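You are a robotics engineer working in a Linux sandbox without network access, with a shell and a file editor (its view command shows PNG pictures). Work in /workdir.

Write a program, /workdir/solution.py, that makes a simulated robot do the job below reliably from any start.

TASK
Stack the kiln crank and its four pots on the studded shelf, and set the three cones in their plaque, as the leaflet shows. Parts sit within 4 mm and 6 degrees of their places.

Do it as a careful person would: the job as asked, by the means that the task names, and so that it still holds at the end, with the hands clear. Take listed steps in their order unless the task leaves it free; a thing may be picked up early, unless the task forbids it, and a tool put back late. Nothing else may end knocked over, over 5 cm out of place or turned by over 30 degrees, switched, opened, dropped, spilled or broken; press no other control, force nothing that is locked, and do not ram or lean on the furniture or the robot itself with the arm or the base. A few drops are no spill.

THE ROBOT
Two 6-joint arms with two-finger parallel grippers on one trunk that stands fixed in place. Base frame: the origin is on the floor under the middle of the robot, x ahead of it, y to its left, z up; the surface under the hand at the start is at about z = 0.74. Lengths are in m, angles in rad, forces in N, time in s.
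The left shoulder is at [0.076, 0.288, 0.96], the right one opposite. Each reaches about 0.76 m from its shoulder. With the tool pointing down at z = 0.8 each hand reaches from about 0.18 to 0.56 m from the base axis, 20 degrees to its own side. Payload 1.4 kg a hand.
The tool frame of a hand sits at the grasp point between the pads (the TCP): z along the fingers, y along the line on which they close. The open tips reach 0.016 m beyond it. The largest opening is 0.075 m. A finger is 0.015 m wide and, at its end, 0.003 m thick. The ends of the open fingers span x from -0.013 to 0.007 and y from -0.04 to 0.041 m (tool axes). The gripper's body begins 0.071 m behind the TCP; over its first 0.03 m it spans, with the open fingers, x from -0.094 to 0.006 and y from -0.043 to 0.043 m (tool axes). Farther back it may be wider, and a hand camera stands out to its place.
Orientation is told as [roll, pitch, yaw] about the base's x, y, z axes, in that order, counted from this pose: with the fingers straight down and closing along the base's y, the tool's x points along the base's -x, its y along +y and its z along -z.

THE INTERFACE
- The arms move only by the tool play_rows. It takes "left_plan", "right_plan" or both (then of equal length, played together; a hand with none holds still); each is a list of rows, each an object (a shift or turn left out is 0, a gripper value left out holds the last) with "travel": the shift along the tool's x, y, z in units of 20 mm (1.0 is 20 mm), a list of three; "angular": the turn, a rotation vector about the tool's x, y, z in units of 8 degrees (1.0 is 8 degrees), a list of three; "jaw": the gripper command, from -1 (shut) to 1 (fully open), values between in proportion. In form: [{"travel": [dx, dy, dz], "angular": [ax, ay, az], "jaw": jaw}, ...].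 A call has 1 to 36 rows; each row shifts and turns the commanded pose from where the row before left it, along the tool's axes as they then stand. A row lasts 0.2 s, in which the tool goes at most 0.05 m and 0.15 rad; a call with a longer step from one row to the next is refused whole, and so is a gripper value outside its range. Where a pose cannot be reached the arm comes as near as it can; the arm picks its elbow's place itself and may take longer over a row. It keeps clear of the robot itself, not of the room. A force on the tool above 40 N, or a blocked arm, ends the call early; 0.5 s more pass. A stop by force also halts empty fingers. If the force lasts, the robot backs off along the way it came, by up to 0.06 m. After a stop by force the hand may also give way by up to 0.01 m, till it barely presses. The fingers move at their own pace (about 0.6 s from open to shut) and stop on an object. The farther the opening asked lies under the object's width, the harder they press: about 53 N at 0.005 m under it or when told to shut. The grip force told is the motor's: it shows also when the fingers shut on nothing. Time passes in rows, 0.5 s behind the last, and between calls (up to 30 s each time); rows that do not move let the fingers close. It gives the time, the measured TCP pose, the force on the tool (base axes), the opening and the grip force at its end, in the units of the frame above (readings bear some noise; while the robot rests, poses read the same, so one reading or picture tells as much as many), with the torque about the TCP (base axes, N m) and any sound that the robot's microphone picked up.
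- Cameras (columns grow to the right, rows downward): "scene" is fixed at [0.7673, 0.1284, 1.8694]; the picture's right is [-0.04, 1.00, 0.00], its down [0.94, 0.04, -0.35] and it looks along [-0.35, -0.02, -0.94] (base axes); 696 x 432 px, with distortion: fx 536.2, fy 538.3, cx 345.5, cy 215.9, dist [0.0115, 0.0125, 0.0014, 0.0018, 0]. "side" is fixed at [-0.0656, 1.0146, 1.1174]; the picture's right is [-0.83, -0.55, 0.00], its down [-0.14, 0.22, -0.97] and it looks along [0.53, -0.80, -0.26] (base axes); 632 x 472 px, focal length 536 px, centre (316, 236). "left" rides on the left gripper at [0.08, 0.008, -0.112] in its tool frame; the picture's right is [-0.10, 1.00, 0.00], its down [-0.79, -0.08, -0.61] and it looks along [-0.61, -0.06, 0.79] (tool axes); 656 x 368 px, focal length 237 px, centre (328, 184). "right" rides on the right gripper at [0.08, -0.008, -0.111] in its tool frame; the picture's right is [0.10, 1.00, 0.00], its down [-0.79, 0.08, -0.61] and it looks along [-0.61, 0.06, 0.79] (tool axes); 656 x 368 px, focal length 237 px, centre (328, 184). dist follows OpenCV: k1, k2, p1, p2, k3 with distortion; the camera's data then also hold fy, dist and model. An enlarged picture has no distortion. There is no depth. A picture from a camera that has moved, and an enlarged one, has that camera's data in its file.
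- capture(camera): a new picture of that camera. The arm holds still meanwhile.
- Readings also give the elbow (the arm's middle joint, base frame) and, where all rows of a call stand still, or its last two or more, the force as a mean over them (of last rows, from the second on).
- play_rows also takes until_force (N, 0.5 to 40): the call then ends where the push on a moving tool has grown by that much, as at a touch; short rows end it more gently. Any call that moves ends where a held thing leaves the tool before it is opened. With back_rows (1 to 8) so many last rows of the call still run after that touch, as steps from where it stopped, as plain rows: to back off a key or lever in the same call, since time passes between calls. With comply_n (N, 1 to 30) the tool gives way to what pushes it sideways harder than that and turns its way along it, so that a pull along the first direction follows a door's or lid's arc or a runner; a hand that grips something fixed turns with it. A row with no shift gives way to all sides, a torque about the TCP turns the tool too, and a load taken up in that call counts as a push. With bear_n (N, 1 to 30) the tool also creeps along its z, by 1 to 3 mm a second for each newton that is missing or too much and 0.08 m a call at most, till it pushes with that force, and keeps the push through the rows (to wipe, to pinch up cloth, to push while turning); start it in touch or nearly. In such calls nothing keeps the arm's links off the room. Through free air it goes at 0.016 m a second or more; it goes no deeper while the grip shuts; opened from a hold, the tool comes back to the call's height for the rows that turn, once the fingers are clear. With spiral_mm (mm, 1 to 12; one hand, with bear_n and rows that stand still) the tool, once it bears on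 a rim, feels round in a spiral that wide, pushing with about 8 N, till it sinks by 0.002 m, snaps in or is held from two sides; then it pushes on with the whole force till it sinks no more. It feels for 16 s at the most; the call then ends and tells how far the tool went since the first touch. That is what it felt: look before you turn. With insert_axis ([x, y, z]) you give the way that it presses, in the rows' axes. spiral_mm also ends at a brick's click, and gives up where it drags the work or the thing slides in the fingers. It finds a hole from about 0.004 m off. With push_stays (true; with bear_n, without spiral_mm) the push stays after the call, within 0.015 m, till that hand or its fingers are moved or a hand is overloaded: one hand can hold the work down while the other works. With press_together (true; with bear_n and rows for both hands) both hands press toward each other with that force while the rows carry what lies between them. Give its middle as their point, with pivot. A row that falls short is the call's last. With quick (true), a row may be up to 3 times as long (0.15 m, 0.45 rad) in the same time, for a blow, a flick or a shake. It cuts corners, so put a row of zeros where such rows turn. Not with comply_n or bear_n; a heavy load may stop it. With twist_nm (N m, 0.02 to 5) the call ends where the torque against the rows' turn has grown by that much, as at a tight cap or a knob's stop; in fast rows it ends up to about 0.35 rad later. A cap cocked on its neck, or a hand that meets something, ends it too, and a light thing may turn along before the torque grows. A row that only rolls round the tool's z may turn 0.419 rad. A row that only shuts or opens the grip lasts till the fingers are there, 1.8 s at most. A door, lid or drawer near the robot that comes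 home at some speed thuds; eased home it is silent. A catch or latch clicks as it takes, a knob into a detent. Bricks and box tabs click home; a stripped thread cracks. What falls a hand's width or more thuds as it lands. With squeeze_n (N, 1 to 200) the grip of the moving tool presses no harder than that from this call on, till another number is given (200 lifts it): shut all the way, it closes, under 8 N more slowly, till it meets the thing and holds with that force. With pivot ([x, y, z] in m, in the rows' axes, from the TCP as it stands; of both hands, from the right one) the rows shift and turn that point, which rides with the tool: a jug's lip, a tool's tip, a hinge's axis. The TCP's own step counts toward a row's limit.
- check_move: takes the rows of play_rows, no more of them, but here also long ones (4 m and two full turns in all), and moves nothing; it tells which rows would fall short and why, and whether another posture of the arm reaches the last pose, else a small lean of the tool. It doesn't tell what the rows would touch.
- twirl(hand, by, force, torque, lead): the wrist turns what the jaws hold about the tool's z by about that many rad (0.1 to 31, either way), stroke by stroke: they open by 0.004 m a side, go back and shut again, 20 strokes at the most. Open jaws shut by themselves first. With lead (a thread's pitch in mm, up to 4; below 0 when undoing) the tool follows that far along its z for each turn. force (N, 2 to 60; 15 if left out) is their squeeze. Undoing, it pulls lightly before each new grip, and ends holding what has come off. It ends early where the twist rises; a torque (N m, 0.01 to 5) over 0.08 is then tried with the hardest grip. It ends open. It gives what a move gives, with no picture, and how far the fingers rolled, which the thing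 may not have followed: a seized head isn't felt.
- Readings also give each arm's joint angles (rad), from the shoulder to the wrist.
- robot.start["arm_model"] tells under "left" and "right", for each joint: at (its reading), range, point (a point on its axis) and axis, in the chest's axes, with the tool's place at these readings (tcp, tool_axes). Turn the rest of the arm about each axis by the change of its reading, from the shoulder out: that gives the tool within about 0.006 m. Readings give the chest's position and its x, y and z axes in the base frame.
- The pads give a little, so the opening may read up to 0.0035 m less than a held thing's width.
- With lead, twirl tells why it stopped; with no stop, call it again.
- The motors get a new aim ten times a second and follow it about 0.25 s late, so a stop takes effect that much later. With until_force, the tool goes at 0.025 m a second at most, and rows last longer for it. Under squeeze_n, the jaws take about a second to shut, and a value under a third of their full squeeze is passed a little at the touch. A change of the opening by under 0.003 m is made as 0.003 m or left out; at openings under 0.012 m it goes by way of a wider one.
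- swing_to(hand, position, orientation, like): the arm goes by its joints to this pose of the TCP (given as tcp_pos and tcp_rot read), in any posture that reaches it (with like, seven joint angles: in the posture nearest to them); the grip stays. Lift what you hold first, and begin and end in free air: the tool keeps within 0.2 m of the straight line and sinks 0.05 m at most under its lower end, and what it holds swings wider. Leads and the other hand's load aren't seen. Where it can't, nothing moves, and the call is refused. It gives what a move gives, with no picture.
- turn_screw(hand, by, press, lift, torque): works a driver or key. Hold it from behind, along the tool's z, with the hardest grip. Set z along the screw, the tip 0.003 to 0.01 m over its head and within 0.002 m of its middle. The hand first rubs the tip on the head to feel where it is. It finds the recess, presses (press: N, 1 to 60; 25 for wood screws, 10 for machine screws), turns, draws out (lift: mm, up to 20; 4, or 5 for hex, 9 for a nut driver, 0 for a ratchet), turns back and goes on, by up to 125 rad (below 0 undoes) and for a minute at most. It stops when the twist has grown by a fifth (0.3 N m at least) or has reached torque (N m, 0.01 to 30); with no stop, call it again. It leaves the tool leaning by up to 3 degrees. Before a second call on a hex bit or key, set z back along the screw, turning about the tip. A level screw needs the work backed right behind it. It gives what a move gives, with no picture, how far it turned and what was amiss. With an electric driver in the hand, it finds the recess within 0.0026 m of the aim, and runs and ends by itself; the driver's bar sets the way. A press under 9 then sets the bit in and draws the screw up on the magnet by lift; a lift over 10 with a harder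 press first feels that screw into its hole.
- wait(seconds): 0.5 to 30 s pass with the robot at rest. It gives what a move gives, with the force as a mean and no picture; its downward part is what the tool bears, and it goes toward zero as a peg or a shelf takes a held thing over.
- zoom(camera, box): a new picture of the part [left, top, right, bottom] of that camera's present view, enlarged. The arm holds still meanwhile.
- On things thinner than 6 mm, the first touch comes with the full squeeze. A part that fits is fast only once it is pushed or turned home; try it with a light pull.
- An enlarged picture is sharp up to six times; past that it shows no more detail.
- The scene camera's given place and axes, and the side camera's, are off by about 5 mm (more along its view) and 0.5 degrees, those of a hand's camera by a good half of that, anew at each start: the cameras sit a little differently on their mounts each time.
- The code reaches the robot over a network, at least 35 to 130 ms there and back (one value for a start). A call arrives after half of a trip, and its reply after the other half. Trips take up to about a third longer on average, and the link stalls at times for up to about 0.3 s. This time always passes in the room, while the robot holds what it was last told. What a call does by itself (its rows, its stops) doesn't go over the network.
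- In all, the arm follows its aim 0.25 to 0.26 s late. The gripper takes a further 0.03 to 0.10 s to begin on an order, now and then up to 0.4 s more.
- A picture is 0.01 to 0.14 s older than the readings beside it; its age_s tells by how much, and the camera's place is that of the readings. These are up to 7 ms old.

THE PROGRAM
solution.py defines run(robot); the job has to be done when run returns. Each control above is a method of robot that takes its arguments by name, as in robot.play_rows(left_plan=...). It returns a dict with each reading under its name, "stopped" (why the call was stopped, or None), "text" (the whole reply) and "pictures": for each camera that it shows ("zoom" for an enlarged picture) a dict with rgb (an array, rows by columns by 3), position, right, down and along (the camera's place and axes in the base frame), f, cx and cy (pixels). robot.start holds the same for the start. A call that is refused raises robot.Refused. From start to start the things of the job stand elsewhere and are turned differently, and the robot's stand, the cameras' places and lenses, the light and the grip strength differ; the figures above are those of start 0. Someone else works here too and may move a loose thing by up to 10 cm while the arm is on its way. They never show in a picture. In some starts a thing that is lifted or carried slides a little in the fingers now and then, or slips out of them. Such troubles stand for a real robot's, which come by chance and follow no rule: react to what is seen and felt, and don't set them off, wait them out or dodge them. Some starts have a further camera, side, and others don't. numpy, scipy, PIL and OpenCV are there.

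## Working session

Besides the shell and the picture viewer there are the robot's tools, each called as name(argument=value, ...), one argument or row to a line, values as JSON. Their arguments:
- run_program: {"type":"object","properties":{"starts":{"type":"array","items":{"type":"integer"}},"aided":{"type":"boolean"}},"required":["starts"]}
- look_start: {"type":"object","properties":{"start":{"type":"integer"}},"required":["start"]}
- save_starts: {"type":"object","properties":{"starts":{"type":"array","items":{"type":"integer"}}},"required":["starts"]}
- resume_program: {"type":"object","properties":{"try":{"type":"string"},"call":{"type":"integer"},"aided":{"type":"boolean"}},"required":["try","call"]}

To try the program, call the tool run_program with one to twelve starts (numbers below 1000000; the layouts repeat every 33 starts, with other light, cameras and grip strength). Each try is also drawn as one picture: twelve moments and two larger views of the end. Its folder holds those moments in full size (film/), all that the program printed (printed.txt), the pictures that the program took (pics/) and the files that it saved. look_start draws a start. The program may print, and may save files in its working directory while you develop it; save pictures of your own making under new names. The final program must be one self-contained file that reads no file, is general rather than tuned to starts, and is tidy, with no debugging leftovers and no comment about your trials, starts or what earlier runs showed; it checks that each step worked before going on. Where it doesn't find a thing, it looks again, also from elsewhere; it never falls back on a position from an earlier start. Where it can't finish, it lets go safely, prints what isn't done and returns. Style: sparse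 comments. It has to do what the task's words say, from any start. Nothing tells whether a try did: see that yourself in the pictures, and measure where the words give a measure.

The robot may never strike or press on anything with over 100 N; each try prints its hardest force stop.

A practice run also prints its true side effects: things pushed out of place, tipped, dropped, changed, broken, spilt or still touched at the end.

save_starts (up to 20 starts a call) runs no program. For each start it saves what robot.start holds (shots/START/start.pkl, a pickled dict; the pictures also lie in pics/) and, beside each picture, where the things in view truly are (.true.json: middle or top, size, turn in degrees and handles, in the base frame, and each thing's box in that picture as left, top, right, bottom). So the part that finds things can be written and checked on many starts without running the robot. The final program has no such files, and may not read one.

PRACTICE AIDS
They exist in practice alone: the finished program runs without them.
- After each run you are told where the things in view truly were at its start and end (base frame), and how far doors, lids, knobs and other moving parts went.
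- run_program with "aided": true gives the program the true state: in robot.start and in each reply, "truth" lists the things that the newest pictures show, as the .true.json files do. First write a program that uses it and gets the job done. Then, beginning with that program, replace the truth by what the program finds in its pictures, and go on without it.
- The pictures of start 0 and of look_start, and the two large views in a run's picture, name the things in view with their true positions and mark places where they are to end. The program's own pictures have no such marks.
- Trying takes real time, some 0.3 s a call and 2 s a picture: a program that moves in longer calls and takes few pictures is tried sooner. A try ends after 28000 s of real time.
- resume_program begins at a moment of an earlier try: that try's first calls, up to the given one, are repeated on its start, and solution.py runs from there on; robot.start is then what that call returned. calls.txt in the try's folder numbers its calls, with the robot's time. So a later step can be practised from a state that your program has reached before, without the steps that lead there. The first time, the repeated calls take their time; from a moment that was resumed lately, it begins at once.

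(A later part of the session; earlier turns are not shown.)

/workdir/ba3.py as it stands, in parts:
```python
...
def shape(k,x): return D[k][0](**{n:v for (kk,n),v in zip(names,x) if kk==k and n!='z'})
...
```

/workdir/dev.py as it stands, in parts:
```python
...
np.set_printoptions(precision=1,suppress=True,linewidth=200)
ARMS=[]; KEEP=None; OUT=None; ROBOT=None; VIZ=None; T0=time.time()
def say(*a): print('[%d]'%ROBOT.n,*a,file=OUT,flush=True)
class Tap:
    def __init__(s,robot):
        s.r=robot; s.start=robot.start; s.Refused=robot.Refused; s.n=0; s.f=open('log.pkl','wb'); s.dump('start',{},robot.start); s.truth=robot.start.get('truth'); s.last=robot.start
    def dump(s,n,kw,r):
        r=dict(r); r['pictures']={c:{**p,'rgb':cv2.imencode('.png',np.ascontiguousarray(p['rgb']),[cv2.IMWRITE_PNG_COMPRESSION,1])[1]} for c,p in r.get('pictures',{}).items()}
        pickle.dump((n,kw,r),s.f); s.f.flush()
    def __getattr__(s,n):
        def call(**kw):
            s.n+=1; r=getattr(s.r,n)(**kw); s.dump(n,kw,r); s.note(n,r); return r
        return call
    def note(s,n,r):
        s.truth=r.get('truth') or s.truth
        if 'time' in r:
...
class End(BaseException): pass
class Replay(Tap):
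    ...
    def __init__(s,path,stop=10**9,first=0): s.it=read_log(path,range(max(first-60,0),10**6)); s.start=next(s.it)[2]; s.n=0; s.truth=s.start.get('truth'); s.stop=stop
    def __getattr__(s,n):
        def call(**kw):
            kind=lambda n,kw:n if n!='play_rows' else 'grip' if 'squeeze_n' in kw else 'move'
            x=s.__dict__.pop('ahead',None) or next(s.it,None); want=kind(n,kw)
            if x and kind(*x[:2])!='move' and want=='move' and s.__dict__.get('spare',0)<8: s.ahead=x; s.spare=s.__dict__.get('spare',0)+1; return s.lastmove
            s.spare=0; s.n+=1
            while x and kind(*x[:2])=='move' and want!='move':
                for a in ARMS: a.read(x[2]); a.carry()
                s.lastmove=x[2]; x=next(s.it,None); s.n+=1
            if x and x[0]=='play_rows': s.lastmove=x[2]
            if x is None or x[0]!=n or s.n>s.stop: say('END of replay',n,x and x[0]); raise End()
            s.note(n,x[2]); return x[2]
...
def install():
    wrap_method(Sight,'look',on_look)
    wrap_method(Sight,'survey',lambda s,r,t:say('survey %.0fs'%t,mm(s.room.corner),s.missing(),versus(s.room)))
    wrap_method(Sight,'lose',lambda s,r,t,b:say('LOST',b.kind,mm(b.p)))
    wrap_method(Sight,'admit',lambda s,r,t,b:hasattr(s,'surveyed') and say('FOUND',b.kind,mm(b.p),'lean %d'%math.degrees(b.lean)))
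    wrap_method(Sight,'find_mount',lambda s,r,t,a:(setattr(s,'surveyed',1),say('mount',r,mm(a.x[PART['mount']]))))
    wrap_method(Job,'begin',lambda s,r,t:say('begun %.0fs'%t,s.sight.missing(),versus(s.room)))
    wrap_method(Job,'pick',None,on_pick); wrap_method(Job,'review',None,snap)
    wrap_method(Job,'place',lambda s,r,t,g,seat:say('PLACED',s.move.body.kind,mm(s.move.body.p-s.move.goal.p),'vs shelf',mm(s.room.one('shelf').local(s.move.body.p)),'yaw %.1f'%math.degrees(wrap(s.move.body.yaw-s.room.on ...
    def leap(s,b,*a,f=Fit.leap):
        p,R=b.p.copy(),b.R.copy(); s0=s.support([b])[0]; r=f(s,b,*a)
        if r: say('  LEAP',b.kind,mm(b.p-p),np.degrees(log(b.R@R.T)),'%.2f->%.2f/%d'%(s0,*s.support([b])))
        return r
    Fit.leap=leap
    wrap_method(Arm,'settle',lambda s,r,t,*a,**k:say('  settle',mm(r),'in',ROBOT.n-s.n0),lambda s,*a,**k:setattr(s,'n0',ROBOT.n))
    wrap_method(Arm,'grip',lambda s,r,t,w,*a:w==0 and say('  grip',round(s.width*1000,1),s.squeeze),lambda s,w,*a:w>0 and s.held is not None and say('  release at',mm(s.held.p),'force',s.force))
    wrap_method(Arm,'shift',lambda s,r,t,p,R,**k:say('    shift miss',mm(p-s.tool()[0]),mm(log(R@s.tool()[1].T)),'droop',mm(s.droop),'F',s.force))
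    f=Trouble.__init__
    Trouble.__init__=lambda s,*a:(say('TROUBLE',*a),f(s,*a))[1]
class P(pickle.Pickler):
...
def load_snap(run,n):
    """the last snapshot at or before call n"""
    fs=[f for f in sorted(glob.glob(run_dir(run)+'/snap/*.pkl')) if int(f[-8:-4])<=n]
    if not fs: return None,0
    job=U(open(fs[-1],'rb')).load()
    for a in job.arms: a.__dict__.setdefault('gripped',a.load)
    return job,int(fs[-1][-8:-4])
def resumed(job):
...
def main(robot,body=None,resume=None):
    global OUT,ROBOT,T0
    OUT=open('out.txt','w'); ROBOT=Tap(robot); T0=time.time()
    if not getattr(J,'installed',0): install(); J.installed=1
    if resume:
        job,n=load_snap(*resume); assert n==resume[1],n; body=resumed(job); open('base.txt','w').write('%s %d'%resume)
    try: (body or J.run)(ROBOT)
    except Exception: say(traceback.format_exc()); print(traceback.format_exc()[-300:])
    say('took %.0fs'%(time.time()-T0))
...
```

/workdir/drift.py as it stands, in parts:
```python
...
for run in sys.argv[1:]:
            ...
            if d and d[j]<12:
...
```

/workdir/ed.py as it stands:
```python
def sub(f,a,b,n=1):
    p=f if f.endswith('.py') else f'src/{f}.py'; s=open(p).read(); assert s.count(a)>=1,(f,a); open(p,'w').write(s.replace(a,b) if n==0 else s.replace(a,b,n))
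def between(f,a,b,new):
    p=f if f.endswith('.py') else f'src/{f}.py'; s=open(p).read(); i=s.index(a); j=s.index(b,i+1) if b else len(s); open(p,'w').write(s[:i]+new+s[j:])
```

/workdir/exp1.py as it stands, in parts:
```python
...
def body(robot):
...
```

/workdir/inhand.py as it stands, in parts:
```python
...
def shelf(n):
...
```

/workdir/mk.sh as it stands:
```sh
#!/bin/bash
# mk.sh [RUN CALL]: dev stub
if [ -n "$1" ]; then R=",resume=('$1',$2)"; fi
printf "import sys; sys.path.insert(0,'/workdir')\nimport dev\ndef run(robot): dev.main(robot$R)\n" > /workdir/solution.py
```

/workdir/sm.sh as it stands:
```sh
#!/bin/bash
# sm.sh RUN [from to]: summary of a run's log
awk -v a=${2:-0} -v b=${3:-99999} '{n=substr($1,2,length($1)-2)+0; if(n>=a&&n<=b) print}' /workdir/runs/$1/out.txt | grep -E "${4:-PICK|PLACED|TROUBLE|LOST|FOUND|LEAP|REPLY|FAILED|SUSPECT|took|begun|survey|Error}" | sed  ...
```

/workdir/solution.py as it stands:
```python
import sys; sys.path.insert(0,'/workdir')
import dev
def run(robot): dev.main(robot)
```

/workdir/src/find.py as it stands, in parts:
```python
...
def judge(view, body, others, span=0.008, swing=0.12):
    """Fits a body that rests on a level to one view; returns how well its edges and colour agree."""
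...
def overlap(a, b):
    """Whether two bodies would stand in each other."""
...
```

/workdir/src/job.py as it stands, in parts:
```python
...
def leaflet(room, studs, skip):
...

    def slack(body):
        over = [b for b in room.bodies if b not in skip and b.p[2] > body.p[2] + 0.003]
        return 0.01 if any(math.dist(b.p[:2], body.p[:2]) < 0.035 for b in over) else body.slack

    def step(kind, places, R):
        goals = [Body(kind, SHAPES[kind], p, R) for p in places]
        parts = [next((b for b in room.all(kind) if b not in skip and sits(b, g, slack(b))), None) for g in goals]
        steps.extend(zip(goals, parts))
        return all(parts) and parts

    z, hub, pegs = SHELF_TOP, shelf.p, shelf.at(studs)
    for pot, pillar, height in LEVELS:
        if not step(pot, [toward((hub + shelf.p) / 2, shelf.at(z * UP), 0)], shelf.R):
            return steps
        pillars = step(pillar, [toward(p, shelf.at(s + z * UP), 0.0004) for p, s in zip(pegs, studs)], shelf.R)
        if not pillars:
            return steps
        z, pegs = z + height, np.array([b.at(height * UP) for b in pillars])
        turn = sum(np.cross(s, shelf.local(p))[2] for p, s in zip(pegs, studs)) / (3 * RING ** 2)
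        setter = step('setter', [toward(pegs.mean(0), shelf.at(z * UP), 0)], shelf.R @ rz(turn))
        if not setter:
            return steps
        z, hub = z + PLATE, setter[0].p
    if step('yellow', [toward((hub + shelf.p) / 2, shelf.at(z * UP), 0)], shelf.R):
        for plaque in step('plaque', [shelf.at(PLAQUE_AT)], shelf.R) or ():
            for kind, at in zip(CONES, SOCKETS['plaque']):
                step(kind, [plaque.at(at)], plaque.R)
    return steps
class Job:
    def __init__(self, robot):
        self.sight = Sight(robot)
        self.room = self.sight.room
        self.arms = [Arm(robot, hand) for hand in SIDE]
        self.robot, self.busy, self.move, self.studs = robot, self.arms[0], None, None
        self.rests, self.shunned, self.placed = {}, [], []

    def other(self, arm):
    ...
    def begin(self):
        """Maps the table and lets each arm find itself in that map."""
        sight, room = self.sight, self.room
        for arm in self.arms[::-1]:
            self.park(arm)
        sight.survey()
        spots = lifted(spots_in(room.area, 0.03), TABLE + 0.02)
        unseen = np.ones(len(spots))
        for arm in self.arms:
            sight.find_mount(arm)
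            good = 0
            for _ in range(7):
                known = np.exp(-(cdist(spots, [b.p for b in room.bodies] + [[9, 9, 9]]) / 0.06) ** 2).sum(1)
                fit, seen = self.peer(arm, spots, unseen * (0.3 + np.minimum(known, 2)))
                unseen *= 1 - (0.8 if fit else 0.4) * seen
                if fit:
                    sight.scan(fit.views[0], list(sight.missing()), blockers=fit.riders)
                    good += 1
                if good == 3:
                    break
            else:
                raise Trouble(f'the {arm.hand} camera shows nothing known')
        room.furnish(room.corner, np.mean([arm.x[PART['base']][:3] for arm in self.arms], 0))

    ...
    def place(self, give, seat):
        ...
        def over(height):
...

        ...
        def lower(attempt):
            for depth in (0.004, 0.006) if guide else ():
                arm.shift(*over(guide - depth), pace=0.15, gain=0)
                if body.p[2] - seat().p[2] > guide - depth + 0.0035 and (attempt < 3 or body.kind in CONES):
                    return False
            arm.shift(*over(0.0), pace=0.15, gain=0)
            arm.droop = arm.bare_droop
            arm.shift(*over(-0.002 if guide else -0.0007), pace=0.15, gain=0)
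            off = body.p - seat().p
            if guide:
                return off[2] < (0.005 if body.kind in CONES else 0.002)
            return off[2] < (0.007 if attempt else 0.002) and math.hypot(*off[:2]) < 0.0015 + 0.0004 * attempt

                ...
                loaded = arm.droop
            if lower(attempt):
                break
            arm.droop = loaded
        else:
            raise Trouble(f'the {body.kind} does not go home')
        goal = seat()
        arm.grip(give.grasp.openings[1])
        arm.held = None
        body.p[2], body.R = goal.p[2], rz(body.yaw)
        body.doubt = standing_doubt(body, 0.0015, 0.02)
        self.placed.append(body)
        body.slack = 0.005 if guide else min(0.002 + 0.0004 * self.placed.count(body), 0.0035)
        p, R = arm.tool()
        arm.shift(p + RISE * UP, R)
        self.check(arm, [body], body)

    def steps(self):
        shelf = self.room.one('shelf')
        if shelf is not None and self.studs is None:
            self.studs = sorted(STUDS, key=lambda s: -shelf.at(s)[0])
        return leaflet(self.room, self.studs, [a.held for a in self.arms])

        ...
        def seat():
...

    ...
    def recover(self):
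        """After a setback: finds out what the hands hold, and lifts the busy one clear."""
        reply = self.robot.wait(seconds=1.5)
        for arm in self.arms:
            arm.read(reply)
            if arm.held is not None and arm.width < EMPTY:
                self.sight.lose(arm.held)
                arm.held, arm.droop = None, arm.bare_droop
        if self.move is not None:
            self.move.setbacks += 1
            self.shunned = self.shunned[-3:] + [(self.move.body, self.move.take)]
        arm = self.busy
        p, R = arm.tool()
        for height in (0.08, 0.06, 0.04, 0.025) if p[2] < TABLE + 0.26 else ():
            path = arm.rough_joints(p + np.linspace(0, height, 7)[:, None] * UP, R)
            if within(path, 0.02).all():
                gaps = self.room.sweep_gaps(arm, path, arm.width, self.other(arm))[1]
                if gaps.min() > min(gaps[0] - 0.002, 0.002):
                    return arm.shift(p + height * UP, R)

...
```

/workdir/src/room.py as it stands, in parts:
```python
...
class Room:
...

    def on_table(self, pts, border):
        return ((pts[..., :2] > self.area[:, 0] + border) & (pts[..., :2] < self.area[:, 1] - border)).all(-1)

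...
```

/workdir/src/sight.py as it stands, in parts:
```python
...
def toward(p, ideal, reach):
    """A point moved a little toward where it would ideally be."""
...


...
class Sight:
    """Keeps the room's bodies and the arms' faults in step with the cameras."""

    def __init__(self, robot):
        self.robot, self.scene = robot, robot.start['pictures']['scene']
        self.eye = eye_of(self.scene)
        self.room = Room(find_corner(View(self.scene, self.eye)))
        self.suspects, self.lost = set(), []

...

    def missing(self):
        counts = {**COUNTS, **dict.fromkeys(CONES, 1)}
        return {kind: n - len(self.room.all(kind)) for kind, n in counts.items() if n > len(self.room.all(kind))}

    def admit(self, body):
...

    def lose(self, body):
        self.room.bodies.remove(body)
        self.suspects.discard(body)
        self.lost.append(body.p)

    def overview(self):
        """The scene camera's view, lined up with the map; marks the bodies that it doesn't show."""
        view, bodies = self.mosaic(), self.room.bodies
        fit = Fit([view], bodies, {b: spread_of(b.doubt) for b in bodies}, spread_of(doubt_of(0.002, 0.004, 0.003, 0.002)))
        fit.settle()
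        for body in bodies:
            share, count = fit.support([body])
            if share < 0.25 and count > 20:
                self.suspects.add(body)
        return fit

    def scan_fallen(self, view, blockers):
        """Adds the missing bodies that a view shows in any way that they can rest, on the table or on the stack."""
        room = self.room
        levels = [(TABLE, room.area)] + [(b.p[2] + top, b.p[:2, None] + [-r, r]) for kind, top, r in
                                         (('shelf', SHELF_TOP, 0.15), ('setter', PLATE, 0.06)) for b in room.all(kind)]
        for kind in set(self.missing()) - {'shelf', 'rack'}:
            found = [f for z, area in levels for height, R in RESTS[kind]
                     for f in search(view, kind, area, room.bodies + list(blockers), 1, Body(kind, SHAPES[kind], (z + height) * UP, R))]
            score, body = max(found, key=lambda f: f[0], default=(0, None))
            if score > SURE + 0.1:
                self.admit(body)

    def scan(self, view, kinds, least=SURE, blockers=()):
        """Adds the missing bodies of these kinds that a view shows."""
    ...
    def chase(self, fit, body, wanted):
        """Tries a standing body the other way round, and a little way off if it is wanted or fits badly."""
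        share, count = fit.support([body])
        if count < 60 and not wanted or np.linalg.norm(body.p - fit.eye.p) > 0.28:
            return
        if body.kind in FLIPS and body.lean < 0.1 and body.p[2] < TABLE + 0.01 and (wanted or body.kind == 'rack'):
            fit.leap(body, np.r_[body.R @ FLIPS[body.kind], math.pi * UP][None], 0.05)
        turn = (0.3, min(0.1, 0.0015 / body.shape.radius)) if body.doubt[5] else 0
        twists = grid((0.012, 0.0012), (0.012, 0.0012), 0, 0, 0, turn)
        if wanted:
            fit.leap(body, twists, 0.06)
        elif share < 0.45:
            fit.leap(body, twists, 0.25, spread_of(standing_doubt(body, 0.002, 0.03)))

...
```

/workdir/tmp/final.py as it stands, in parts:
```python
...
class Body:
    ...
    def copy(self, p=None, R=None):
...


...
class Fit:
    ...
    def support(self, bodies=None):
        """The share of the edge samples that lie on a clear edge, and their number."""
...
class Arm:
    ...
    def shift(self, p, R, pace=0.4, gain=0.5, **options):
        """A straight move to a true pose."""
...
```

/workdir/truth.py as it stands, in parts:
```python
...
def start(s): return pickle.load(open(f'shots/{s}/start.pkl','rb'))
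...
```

```bash
cd /workdir && python drift.py 017_start7 | head; ./sm.sh 017_start7 320 380 "." | sed -n '/PICK setter/,/PLACED setter/p' | tail -22; for r in 1 2 3 5 6 7 4; do grep -B3 "release at" runs/017_start$r/out.txt | sed 's/droop \[[^]]*\]//; s/  */ /g; s/\[ /[/g' | grep -v '^--' | awk '{printf "%s%s", $0, (NR%4?" | ":"\n")}' | sed 's/shift miss //g; s/\] \[[^]]*\] F/] F/g' | cut -c1-200 | head -21 > tmp/fp_$r.txt; done; cat tmp/fp_1.txt tmp/fp_3.txt
```

```text
017_start7 324 - 326 pink [463.0, 115.0, 853.0] [3.0, -2.0, 0.0] while short
017_start7 583 - 591 pink [463.0, 114.0, 853.0] [-3.0, -2.0, 0.0] while setter
[49] settle [0.6 0.2 -0.1] in 3 | [50] [0.7 0.5 0.8] F [0.3 0.5 -1. ] | [51] [0.8 0.3 0.2] F [0.9 0.4 -0.6] | [51] release at [508.6 86.4 755.1] force [0.9 0.4 -0.6]
[86] [0.5 0.1 -1.1] F [-1.7 1.1 1.1] | [87] [-0.3 0.5 -1.3] F [-1.3 0.1 0.5] | [88] [-0.7 0.7 -2.2] F [-0.2 -0.2 1.4] | [88] release at [582.2 82.7 756.2] force [-0.2 -0.2 1.4]
[123] [-0. -0.6 0.7] F [1. 1. -0.4] | [124] [-0.7 -1.2 -0.7] F [1. -0.3 0.1] | [125] [-1.1 -0.9 -3.1] F [4.1 3.5 0.2] | [125] release at [477.4 151.1 757.1] force [4.1 3.5 0.2]
[151] [-0.6 -0.8 -1. ] F [-5.3 -3.9 -0.6] | [152] [-0.5 -0.1 -0.2] F [-3.4 -4.7 -0.3] | [153] [-0.2 -0.5 -2.1] F [-0.9 -0.5 1.8] | [153] release at [470.9 25.6 756.1] force [-0.9 -0.5 1.8]
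[183] [-0.3 -0.6 -1.5] F [-0.5 1. -1. ] | [184] [-0.1 -0.8 -1.4] F [-1. 1. -0.9] | [185] [0.6 -0.7 -1.3] F [1.2 0.1 2. ] | [185] release at [509.5 86.7 825.3] force [1.2 0.1 2. ]
[215] settle [-0.5 0. 0.8] in 3 | [216] [0.5 -0.8 0. ] F [-0.5 -0.7 -0.5] | [217] [0. -0.5 -0.9] F [1.6 0.9 -0.5] | [217] release at [509.6 86.8 838.2] force [1.6 0.9 -0.5]
[247] [-0.1 -0.7 0.3] F [-1. 0.1 -0.2] | [248] [-0.4 -0.6 -1.4] F [0.3 0.2 -0.2] | [249] [-1.1 0. -2.2] F [-2.4 1.5 -0.3] | [249] release at [583. 83.5 838.3] force [-2.4 1.5 -0.3]
[276] [-0.4 -0.5 0.9] F [2.1 0.3 0.2] | [277] [-0.9 0.4 -0.4] F [-1.8 1.2 0.2] | [278] [-0.8 0.2 -1.8] F [-4.5 1.7 -0.3] | [278] release at [477.8 150.3 837.8] force [-4.5 1.7 -0.3]
[307] [-1. -0.2 -1.6] F [-0.8 -0.7 0.6] | [308] [-1.3 -0.1 -1.3] F [1.9 0.7 2.1] | [309] [-1.5 -0.1 -2.6] F [-1.1 -1.2 1.6] | [309] release at [472.7 25.2 838.6] force [-1.1 -1.2 1.6]
[338] [-0.2 0.5 -1.5] F [5. -1.5 -0.2] | [339] [-0.9 0.8 -2.1] F [-0.2 0. -0.7] | [340] [-0.2 0.6 -1.8] F [2.3 -1.5 1. ] | [340] release at [510.9 85.5 877.8] force [2.3 -1.5 1. ]
[368] settle [0.6 0.5 1.2] in 2 | [369] [-0.8 -0.4 -1.8] F [-2.1 -1.5 0. ] | [370] [-0.6 0.1 -0.4] F [0.1 0.3 0.3] | [370] release at [510.4 85.4 889.7] force [0.1 0.3 0.3]
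[400] [0.8 0.2 -0.7] F [-0.2 1.4 0.8] | [401] [0.6 0.3 -0.7] F [-0.3 0.2 -0.3] | [402] [-0.1 0.4 -1.1] F [-4.2 2.8 -0.5] | [402] release at [582.6 82.7 889.1] force [-4.2 2.8 -0.5]
[432] [0.3 0.1 1.4] F [0.5 0.4 0.2] | [433] [-0.6 -0.5 -0.3] F [-2.5 -2.9 -0.2] | [434] [-1. -0.7 -2.5] F [0.3 1. -0.1] | [434] release at [478.3 150.9 890.6] force [0.3 1. -0.1]
[462] [-1.1 -1. -1.9] F [-0.1 -1.1 0.2] | [463] [-1.3 -1.2 -4.3] F [1.7 0.8 0.2] | [464] [-0.9 -1.1 -1.7] F [-3.4 -2. 0.1] | [464] release at [472.8 26.2 889.7] force [-3.4 -2. 0.1]
[492] [0.3 -0.1 1.7] F [0.7 1.1 -0.1] | [493] [-0.7 -0.8 0.5] F [0.1 0.8 -0.2] | [494] [-0.5 -0.8 -0.8] F [0.1 1.3 3.2] | [494] release at [511.9 87.9 929.1] force [0.1 1.3 3.2]
[524] settle [-0.2 -0.6 0.5] in 1 | [525] [-0.3 -0.3 -0.2] F [3.1 -1.9 0.7] | [526] [-0.5 0.1 -0.1] F [0.7 0.4 0.6] | [526] release at [511. 85.7 941.4] force [0.7 0.4 0.6]
[554] settle [0.5 -0.3 1.1] in 2 | [555] [-1.7 0.9 -0.9] F [1. -0.1 0.9] | [556] [-0.1 0.3 -0.8] F [-1.5 2.9 2.4] | [556] release at [406.7 90.7 756.1] force [-1.5 2.9 2.4]
[590] [-1. 0.1 -0.2] F [-1.8 -1.5 0.3] | [591] [-1.1 0.5 -0.9] F [-0.2 0. 0.9] | [592] [-1.7 -1.5 -2.1] F [-1.4 -3.8 0.7] | [592] release at [412.4 120.6 761.3] force [-1.4 -3.8 0.7]
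[620] [1.2 -0.4 0.9] F [0.1 -0.7 0. ] | [621] [-0.1 -1.4 -0.7] F [-1. -0.2 0.9] | [622] [-0.2 -0.1 -1.8] F [-3.9 -3.7 -0.3] | [622] release at [410.3 91.9 760.9] force [-3.9 -3.7 -0.3]
[649] [-0.3 -0. 0.4] F [0.3 -0.6 1.2] | [650] [0.1 0.4 -0.8] F [-0.1 0.4 1.2] | [651] [-1.6 -1.1 -2.4] F [1.1 1.5 0.4] | [651] release at [410.2 64.3 761.5] force [1.1 1.5 0.4]
[56] settle [-0.3 -0.3 -1. ] in 3 | [57] [-0.3 -0.2 -0.4] F [-0.3 0.2 0.8] | [58] [-0.3 -0.5 -1.1] F [-0.3 -0.3 1.8] | [58] release at [539.7 109. 756.4] force [-0.3 -0.3 1.8]
[87] [-0.9 -0.2 -0.7] F [0.7 -0.5 0.4] | [88] [-0.4 -0.1 -1.3] F [4.8 -1.4 -0.5] | [89] [-0.3 0.1 -2.3] F [-1. 0.4 0.3] | [89] release at [611.7 104. 756.4] force [-1. 0.4 0.3]
[116] [0.1 -0.6 0.3] F [-1.4 0.2 0.2] | [117] [-0.3 -0.2 -0.3] F [-0.8 -0.6 0. ] | [118] [-0.6 -0.4 -1.7] F [-4.8 0.5 1.1] | [118] release at [509.1 173.2 755.8] force [-4.8 0.5 1.1]
[145] [-1.2 0.4 -1.8] F [-2.1 1.4 -0.5] | [146] [-1.1 0.6 -2.3] F [-0.4 0.7 -2.3] | [147] [-1.5 0.8 -1.9] F [-1.4 1.1 2.6] | [147] release at [501. 47.6 755.9] force [-1.4 1.1 2.6]
[173] [-0.2 -0.2 -0.9] F [0.9 -0.5 -0.7] | [174] [-0. -0.3 -0.2] F [-6.3 2.2 -2.2] | [175] [0.3 0.6 -1.1] F [-0.1 0.6 1.3] | [175] release at [540. 107.5 825.2] force [-0.1 0.6 1.3]
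[205] settle [-0.7 -0.1 -1.3] in 2 | [206] [-0.2 0.1 -1.6] F [-0.4 -0.8 -0.4] | [207] [0.5 -0.3 -0.8] F [0.1 -0.6 0.6] | [207] release at [539.2 108.3 838.1] force [0.1 -0.6 0.6]
[236] [-0.8 0.2 -1.6] F [0.8 0.3 -0.3] | [237] [0.6 0.1 -0.2] F [-0.3 0.6 -0.3] | [238] [-1. 0.5 -1.7] F [-2. 0.1 -0.6] | [238] release at [612.7 103.4 837.8] force [-2. 0.1 -0.6]
[264] [-0. 0.2 1.4] F [1.4 0. 0.4] | [265] [-0.3 0.3 -0.6] F [1.1 -0.1 0.6] | [266] [-0.3 0.3 -2.1] F [-0.5 0.2 2.5] | [266] release at [508.6 172.9 838.1] force [-0.5 0.2 2.5]
[293] [-0.9 -0.2 -1.4] F [-0.3 1.1 0.9] | [294] [-0. -0.6 -0.4] F [-3. 1.9 -0.9] | [295] [-0.9 -0.1 -2.1] F [-1.7 1.8 2.3] | [295] release at [501.4 48.1 838.1] force [-1.7 1.8 2.3]
[321] [-0.1 -0.1 -1.4] F [-1.2 0. -1.8] | [322] [-0.2 -0.3 -1.7] F [1.9 -0.1 -1.2] | [323] [0.9 0.3 -2.4] F [3.2 -1.6 3.2] | [323] release at [540. 108.1 878.3] force [3.2 -1.6 3.2]
[360] settle [-0.4 -0.3 0.3] in 4 | [361] [-0.5 -0.5 -1.3] F [0.5 -0.9 -0.4] | [362] [0.9 0.3 -0. ] F [2. -0.2 1.1] | [362] release at [538.8 108.7 889.4] force [2. -0.2 1.1]
[392] [-1.7 -0.1 -0.5] F [0. -0.3 1.1] | [393] [-0.6 -0.7 0.1] F [-6. 2.8 -0.7] | [394] [-0.5 -0.4 -1.1] F [-4.1 1.4 1.2] | [394] release at [612.6 103.9 889.1] force [-4.1 1.4 1.2]
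[425] [0.5 -0.3 0.3] F [0.1 0.5 -0.2] | [426] [0.3 -0.1 -0.6] F [-0.8 0. -0.7] | [427] [-0.7 -0.6 -2.2] F [0.2 1.1 1. ] | [427] release at [509.3 174.5 890.3] force [0.2 1.1 1. ]
[454] [-0.7 -0.1 0.4] F [0.8 1.5 0. ] | [455] [-0.7 -0.8 0.2] F [-3.9 -3. -0.9] | [456] [-0.2 -0.5 -2.7] F [1.2 1.9 1.4] | [456] release at [500. 48.7 890.8] force [1.2 1.9 1.4]
[486] [0.3 0.5 -0.1] F [-1.7 0.7 -1.5] | [487] [-0.2 0.5 -2. ] F [1.2 -1.4 -0.3] | [488] [0.9 0.8 -3.9] F [3.6 -0.7 3. ] | [488] release at [540.1 108.2 931.4] force [3.6 -0.7 3. ]
[516] settle [0.5 -0.1 1.2] in 2 | [517] [-0.1 -0.3 0.5] F [1.2 0.4 -0.4] | [518] [1. 0.2 -0.2] F [0.3 -0.2 -1.2] | [518] release at [538.4 108.8 941.5] force [0.3 -0.2 -1.2]
[553] settle [0.2 0.3 0.9] in 2 | [554] [-1.5 2.3 -2.4] F [-0.5 0. -0.3] | [555] [0.9 1.2 -1.4] F [2.3 -3.2 -0.1] | [555] release at [436. 114. 756.7] force [2.3 -3.2 -0.1]
[587] [0. 0.7 0.5] F [-1.2 -2.7 0.3] | [588] [-0.6 0.2 -1.1] F [0.2 0.5 1.2] | [589] [0.2 -0.8 -2.2] F [-1.1 -1.8 1.8] | [589] release at [439.4 143.5 761.3] force [-1.1 -1.8 1.8]
[620] [0.5 -0.5 0.2] F [-0.2 0.9 0.6] | [621] [-0.1 0.1 -0.1] F [-0.6 0.3 1. ] | [622] [-0.4 0.2 -2. ] F [0.4 0.2 1.1] | [622] release at [438.1 114.3 761.1] force [0.4 0.2 1.1]
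[655] [-0.3 -0.7 -0.2] F [1.3 1.9 -0.6] | [656] [-0.3 -0.4 0.4] F [0.1 -0.6 -0.1] | [657] [-0.3 -0.4 -1.6] F [0.2 -1.2 0.5] | [657] release at [435.5 86.4 760.7] force [0.2 -1.2 0.5]
```

```bash
cd /workdir && python - <<'E'
from ed import *
sub('room',"""    def on_table(self""","""    def over(self, body, skip=()):
        \"\"\"The bodies that stand on one, or above it.\"\"\"
        return [b for b in self.bodies if b not in skip and b.p[2] > body.p[2] + 0.003
                and math.dist(b.p[:2], body.p[:2]) < max(b.shape.radius, body.shape.radius)]

    def on_table(self""")
between('job',"    def slack(body):","    def step(kind","""    def slack(body):
        return 0.01 if room.over(body, skip) else body.slack

""")
sub('job',"toward(p, shelf.at(s + z * UP), 0.0004)","toward(p, shelf.at(s + z * UP), 0.0006)")
sub('job',"toward(pegs.mean(0), shelf.at(z * UP), 0)","toward(pegs.mean(0), shelf.at(z * UP), 0.0004)")
sub('job',"""            arm.shift(*over(0.0), pace=0.15, gain=0)
            arm.droop = arm.bare_droop
            arm.shift(*over(-0.002 if guide else -0.0007), pace=0.15, gain=0)
            off = body.p - seat().p
""","""            for depth in (0, 0.001, 0.002):
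                arm.shift(*over(-depth), pace=0.15, gain=0)
                off = body.p - seat().p
                if off[2] < 0.0009:
                    break
""")
sub('job',"""        arm.held = None
        body.p[2], body.R""","""        arm.held, arm.droop = None, arm.bare_droop
        body.p[2], body.R""")
E
grep -n "suspects\|\.lost" src/*.py dev.py
```

```text
src/job.py:155:            if not sight.suspects and not sight.missing():
src/job.py:156:                sight.lost = []
src/job.py:158:            suspects = list(sight.suspects)
src/job.py:166:                hints = [b.p + 0.02 * UP for b in suspects]
src/job.py:168:                near = np.exp(-(cdist(spots, hints + sight.lost + [[9, 9, 9]]) / 0.12) ** 2).sum(1)
src/job.py:175:                for body in suspects:
src/job.py:177:                    if body in sight.suspects and count > 15 and share < 0.4:
src/job.py:181:        sight.suspects.clear()
src/job.py:188:        for body in self.sight.suspects:
src/sight.py:62:        self.suspects, self.lost = set(), []
src/sight.py:116:        self.suspects.discard(body)
src/sight.py:117:        self.lost.append(body.p)
src/sight.py:127:                self.suspects.add(body)
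src/sight.py:247:        self.suspects.update(astray)
src/sight.py:251:                self.suspects.discard(body)
dev.py:62:    say('  look',arm.hand[0],mm(fit.twist(fit.eye)),'%.2f/%d'%fit.support(),m,'SUSPECT '+str([(b.kind,'%.2f/%d'%fit.support([b])) for b in s.suspects]) if s.suspects else '','%.0fs'%t)
```

```bash
cd /workdir && python - <<'E'
from ed import *
between('sight',"    def lose(self, body):","    def overview(self):","""    def suspect(self, bodies):
        \"\"\"Marks bodies as maybe gone; one with a stack on it cannot be.\"\"\"
        self.suspects.update(b for b in bodies if b.kind in SOCKETS or not self.room.over(b, self.riders))

    def lose(self, body):
        cones = [b for b in self.room.over(body, self.riders) if b.kind in CONES and body.kind in SOCKETS]
        for gone in [body] + cones:
            self.room.bodies.remove(gone)
            self.suspects.discard(gone)
            self.lost.append(gone)

""")
sub('sight',"""        for body in bodies:
            share, count = fit.support([body])
            if share < 0.25 and count > 20:
                self.suspects.add(body)
        return fit
""","""        self.suspect(b for b in bodies for share, count in [fit.support([b])] if share < 0.25 and count > 20)
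        return fit

    def recall(self, view, blockers):
        \"\"\"Takes back the lost bodies that a view shows where they were.\"\"\"
        for body in (b.copy() for b in self.lost if b.kind in self.missing()):
            clear = not any(overlap(body, b) or math.dist(body.p, b.p) < 0.005 for b in self.room.bodies)
            if clear and judge(view, body, self.room.bodies + list(blockers), 0.004) > SURE:
                self.admit(body)
""")
sub('sight',"""            if score > SURE + 0.1:
                self.admit(body)
""","""            if score > SURE + 0.1:
                self.admit(body)
                self.suspects.add(body)
""")
sub('sight',"self.suspects.update(astray)","self.suspect(astray)")
sub('sight',"if count < 60 and not wanted or","if count <= 30 and not wanted or")
sub('sight',"""        if body.kind in FLIPS and body.lean < 0.1 and body.p[2] < TABLE + 0.01 and (wanted or body.kind == 'rack'):""","""        if body.kind in FLIPS and body.lean < 0.1 and body.p[2] < TABLE + 0.01 and (wanted or body.kind == 'rack' and count > 60):""")
sub('sight',"fit.leap(body, twists, 0.25, spread_of","fit.leap(body, twists, 0.25 if count > 60 else 0.4, spread_of")
sub('sight',"def __init__(self, robot):\n        self.robot, self.scene = robot, robot.start['pictures']['scene']","def __init__(self, robot, arms):\n        self.robot, self.arms, self.scene = robot, arms, robot.start['pictures']['scene']")
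sub('sight',"self.riders)","self.carried())",0)
sub('sight',"    def missing(self):","""    def carried(self):
        return [arm.held for arm in self.arms]

    def missing(self):""")
sub('job',"""        self.sight = Sight(robot)
        self.room = self.sight.room
        self.arms = [Arm(robot, hand) for hand in SIDE]
""","""        self.arms = [Arm(robot, hand) for hand in SIDE]
        self.sight = Sight(robot, self.arms)
        self.room = self.sight.room
""")
sub('job',"self.studs, [a.held for a in self.arms])","self.studs, self.sight.carried())")
sub('job',"""        unseen = np.ones(len(spots))
        for attempt in range(12):""","""        unseen, against = np.ones(len(spots)), {}
        for attempt in range(12):""")
sub('job',"hints + sight.lost + [[9, 9, 9]]","hints + [b.p for b in sight.lost] + [[9, 9, 9]]")
sub('job',"""                    if body in sight.suspects and count > 15 and share < 0.4:
                        sight.lose(body)
""","""                    against[body] = against.get(body, 0) + count * (count > 15 and share < 0.4)
                    if body in sight.suspects and against[body] > 65:
                        sight.lose(body)
                if attempt:
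                    sight.recall(fit.views[0], fit.riders)
""")
sub('dev.py',"    for a in job.arms: a.__dict__.setdefault('gripped',a.load)\n","    job.__dict__.setdefault('studs',None); job.sight.__dict__.setdefault('arms',job.arms); job.sight.lost=[b for b in job.sight.lost if isinstance(b,Body)]\n")
sub('dev.py',"s.n+=1; r=getattr(s.r,n)(**kw); s.dump(n,kw,r); s.note(n,r); return r","s.n+=1\n            if s.n>1150 or TROUBLES[0]>16: say('ABORT'); raise End()\n            r=getattr(s.r,n)(**kw); s.dump(n,kw,r); s.note(n,r); return r")
sub('dev.py',"ARMS=[];","TROUBLES=[0]; ARMS=[];")
sub('dev.py',"(say('TROUBLE',*a),f(s,*a))[1]","(say('TROUBLE',*a),TROUBLES.__setitem__(0,TROUBLES[0]+1),f(s,*a))[2]")
sub('dev.py',"    except Exception: say(traceback","    except End: print('dev abort')\n    except Exception: say(traceback")
sub('dev.py',"ROBOT=Tap(robot); T0","ROBOT=Tap(robot); TROUBLES[0]=0; T0")
sub('dev.py',"            if x and kind(*x[:2])!='move' and want=='move'","            if n=='wait' and x and x[0]!='wait': s.ahead=x; return s.lastmove\n            if x and kind(*x[:2])!='move' and want=='move'")
E
./sm.sh 017_start13 | head -60; timeout 500 python dev.py 017_start2 200 240 | grep -v "shift miss" | cut -c1-200
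```

```text
[8] survey 54s [384. -480.] {} vs truth 16/16 shift [4.3 9.1] turn -0.4 rms 0.5 max 0.9
[23] begun 119s {} vs truth 16/16 shift [4.5 8.8] turn -0.4 rms 0.7 max 1.2
[23] PICK blue right [668.6 -353. 740. ] -> [648.1 46. 756. ] tilt 54 pt [0. 0. 38.] cost 0.3+0.1
[48] PLACED blue [-0.2 0.1 0. ] vs shelf [0.3 -0.3 16. ] yaw 0.0 t=176
[48] PICK tall left [414.6 -144.3 740. ] -> [720.1 43.1 756. ] tilt 59 pt [0. 0. 56.] cost 0.0+0.5
[81] PLACED tall [1.5 -1. 0. ] vs shelf [0.6 73.8 16. ] yaw 0.0 t=258
[81] PICK tall left [421.6 1.5 740. ] -> [614.5 109.7 756. ] tilt 35 pt [0. 0. 56.] cost 0.0+0.0
[110] PLACED tall [1.2 0.1 0. ] vs shelf [-62.1 -35.6 16. ] yaw 0.0 t=319
[110] PICK tall right [657.4 -278.1 740. ] -> [609.7 -14.5 756. ] tilt 41 pt [0. 0. 56.] cost 0.0+0.0
[143] PLACED tall [0.6 0.5 0. ] vs shelf [61.2 -35.5 16. ] yaw -0.0 t=379
[143] PICK setter left [482.5 252.6 740. ] -> [649. 46.6 826. ] tilt 46 pt [0. 44. 6.] cost 0.4+0.5
[177] PLACED setter [1. -1.7 0. ] vs shelf [1.4 1.9 86. ] yaw -0.4 t=450
[177] PICK pink left [567.8 -118. 740. ] -> [649.1 45.6 838. ] tilt 46 pt [0. 0. 17.] cost 1.2+1.6
[213] PLACED pink [0.7 -1.4 0. ] vs shelf [1.8 1.4 98. ] yaw -0.0 t=525
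[213] PICK short left [408.4 -202.3 740. ] -> [721.1 42.9 838. ] tilt 65 pt [0. 0. 49.] cost 0.0+0.4
[249] PLACED short [-1.5 0.4 0. ] vs shelf [-0.3 71.1 98. ] yaw -0.0 t=588
[249] PICK short left [407.7 67.2 740. ] -> [615.2 109.9 838. ] tilt 35 pt [0. 0. 26.] cost 0.0+0.1
[277] PLACED short [0.6 -0.3 0. ] vs shelf [-61.8 -34.7 98. ] yaw 0.0 t=647
[277] PICK short right [651.3 -438.3 740. ] -> [609.7 -14.8 838. ] tilt 46 pt [0. 0. 26.] cost 0.0+0.0
[308] PLACED short [1.4 1. 0. ] vs shelf [60.6 -34.5 98. ] yaw -0.0 t=713
[308] PICK setter left [552.9 454.8 740. ] -> [648.9 46.4 878. ] tilt 50 pt [0. 44. 6.] cost 0.2+0.5
[340] PLACED setter [0.6 -1.7 0. ] vs shelf [1.5 1.3 138. ] yaw -0.0 t=781
[340] PICK green right [580.8 -361.7 740. ] -> [648.9 45.5 890. ] tilt 54 pt [0. 0. 17.] cost 0.3+2.5
[373] PLACED green [1.9 1.5 0. ] vs shelf [-1.3 2.4 150. ] yaw -0.0 t=845
[373] PICK short right [428. -400.5 740. ] -> [421.5 -42.5 740. ] tilt 10 pt [0. 0. 26.] cost 0.0+0.0
[400] PLACED short [-1.9 -1. 0. ] vs shelf [99.5 -224.6 0. ] yaw -0.0 t=899
[400] PICK short left [419.6 -43.5 740. ] -> [720.9 42.4 890. ] tilt 65 pt [0. 0. 49.] cost 0.0+0.9
[437] PLACED short [0.5 -1.1 0. ] vs shelf [0.6 74.4 150. ] yaw 0.0 t=988
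[437] PICK short right [568.1 -255. 740. ] -> [421.5 -5. 740. ] tilt 20 pt [0. 0. 26.] cost 0.0+0.0
[447] LEAP rack [0. -0.2 0. ] [-0. -0. -180.] 0.80->0.94/77
[455] LEAP rack [-0.1 -0.3 0. ] [-0. -0. -180.] 0.75->0.93/261
[466] PLACED short [-0.3 0.2 0. ] vs shelf [60.9 -224. 0. ] yaw 0.0 t=1055
[466] PICK short left [421.2 -4.8 740. ] -> [615.4 109.2 890. ] tilt 41 pt [0. 0. 26.] cost 0.0+0.0
[498] PLACED short [0.5 -0.2 0. ] vs shelf [-61. -34. 150.] yaw -0.0 t=1132
[498] PICK short right [700.2 -151.7 740. ] -> [609. -14.3 890. ] tilt 50 pt [0. 0. 26.] cost 0.0+0.0
[532] PLACED short [1.7 1.1 0. ] vs shelf [60. -34.2 150. ] yaw 0.0 t=1206
[532] PICK setter left [663.7 258.1 740. ] -> [649.5 45.9 930. ] tilt 50 pt [0. 44. 6.] cost 0.4+1.7
[565] PLACED setter [1.3 -1.3 0. ] vs shelf [1.6 2.8 190. ] yaw -0.2 t=1286
[565] PICK yellow left [453.1 -285.6 740. ] -> [649.4 45.5 942. ] tilt 54 pt [0. 0. 23.5] cost 1.4+0.5
[570] look l [-0.1 0.5 -0.6 0.4 0.1 -0. ] 0.69/489 yellow [0.5 -4.1 0. 0. 0. 0. ] 0.83/401 SUSPECT [('red', '0.02/55'), ('rack', '0.16/33')] 4s
[570] TROUBLE the rack is not where it was
[573] look l [0. 0.2 -0.1 0.1 0. 0. ] 0.09/197 SUSPECT [('red', '0.04/84'), ('yellow', '0.12/91'), ('rack', '0.14/22')] 2s
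[573] LOST red [474.8 -179.8 745.1]
[573] LOST rack [474.2 -144.3 740. ]
[574] REPLY stopped in row 1 (left hand): the force on the tool passed its limit at 40 N (the readings are from after the stop); the commanded pose is now the measured on
[574] TROUBLE the left arm was stopped: stopped in row 1 (left hand): the force on the tool passed its limit at 40 N (the readings are from after the stop); the commanded
[575] REPLY None ['stops so far:1, the hardest at 40 N']
[576] REPLY None ['stops so far:1, the hardest at 40 N']
[577] look l [0. 0. 0. 0. 0. 0.] 0.03/106 SUSPECT [('yellow', '0.03/106')] 1s
[577] LOST yellow [453.6 -289.7 740. ]
[578] REPLY None ['stops so far:1, the hardest at 40 N']
[579] REPLY None ['stops so far:1, the hardest at 40 N']
[585] FOUND rack [692.5 -57.9 740. ] lean 0
[585] FOUND yellow [452.9 -285.5 740. ] lean 0
[585] FOUND red [474.6 -185.3 740. ] lean 0
[585] PICK yellow right [452.9 -285.5 740. ] -> [434. -5. 740.] tilt 10 pt [0. 0. 23.5] cost 0.0+0.0
[586] REPLY None ['stops so far:1, the hardest at 40 N']
[587] REPLY None ['stops so far:1, the hardest at 40 N']
[590] REPLY None ['stops so far:1, the hardest at 40 N']
[591] REPLY None ['stops so far:1, the hardest at 40 N']
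[190] PICK pink right [ 546.  -426.2  740. ] -> [600.8  50.7 838. ] tilt 54 pt [ 0.  0. 17.] cost 0.0+1.5
[194]   look r [-0.1 -0.4 -0.6  1.1 -1.5  1. ] 0.89/1126  pink [0.7 0.2 0.  0.  0.  0. ] 0.93/676  1s
[195]   settle [ 0.7  0.2 -1.2] in 0
[198]   look r [-0.1 -0.2  0.1  0.1  1.  -0.3] 0.79/777  pink [0.6 0.3 0.  0.  0.  0. ] 0.77/519  1s
[199]   settle [ 0.   1.1 -0.8] in 1
[200]   grip 53.8 27.6
[203]   look r [-0.3 -0.3 -0.4  0.5 -0.5  0.4] 0.80/914  pink [-0.7  0.3 -0.   3.8 20.   0.2] 0.80/436 SUSPECT [('short', '0.31/36')] 1s
[204]   look r [-0.1 -0.1 -0.1  0.4 -0.1  0. ] 0.79/533  pink [-0.4  0.1  0.2  0.5 12.3  0.2] 0.74/109 SUSPECT [('short', '0.30/36')] 1s
[206] END of replay zoom capture
```

```bash
cd /workdir && python - <<'E'
from ed import *
sub('job',"""                for body in suspects:
                    share, count""","""                for body in suspects if attempt or fit.support()[0] > 0.4 else ():
                    share, count""")
E
python build.py tmp/sol.py; ./mk.sh
```

```text
dups set()
unused ['run']
long lines 5 lines 2199
```

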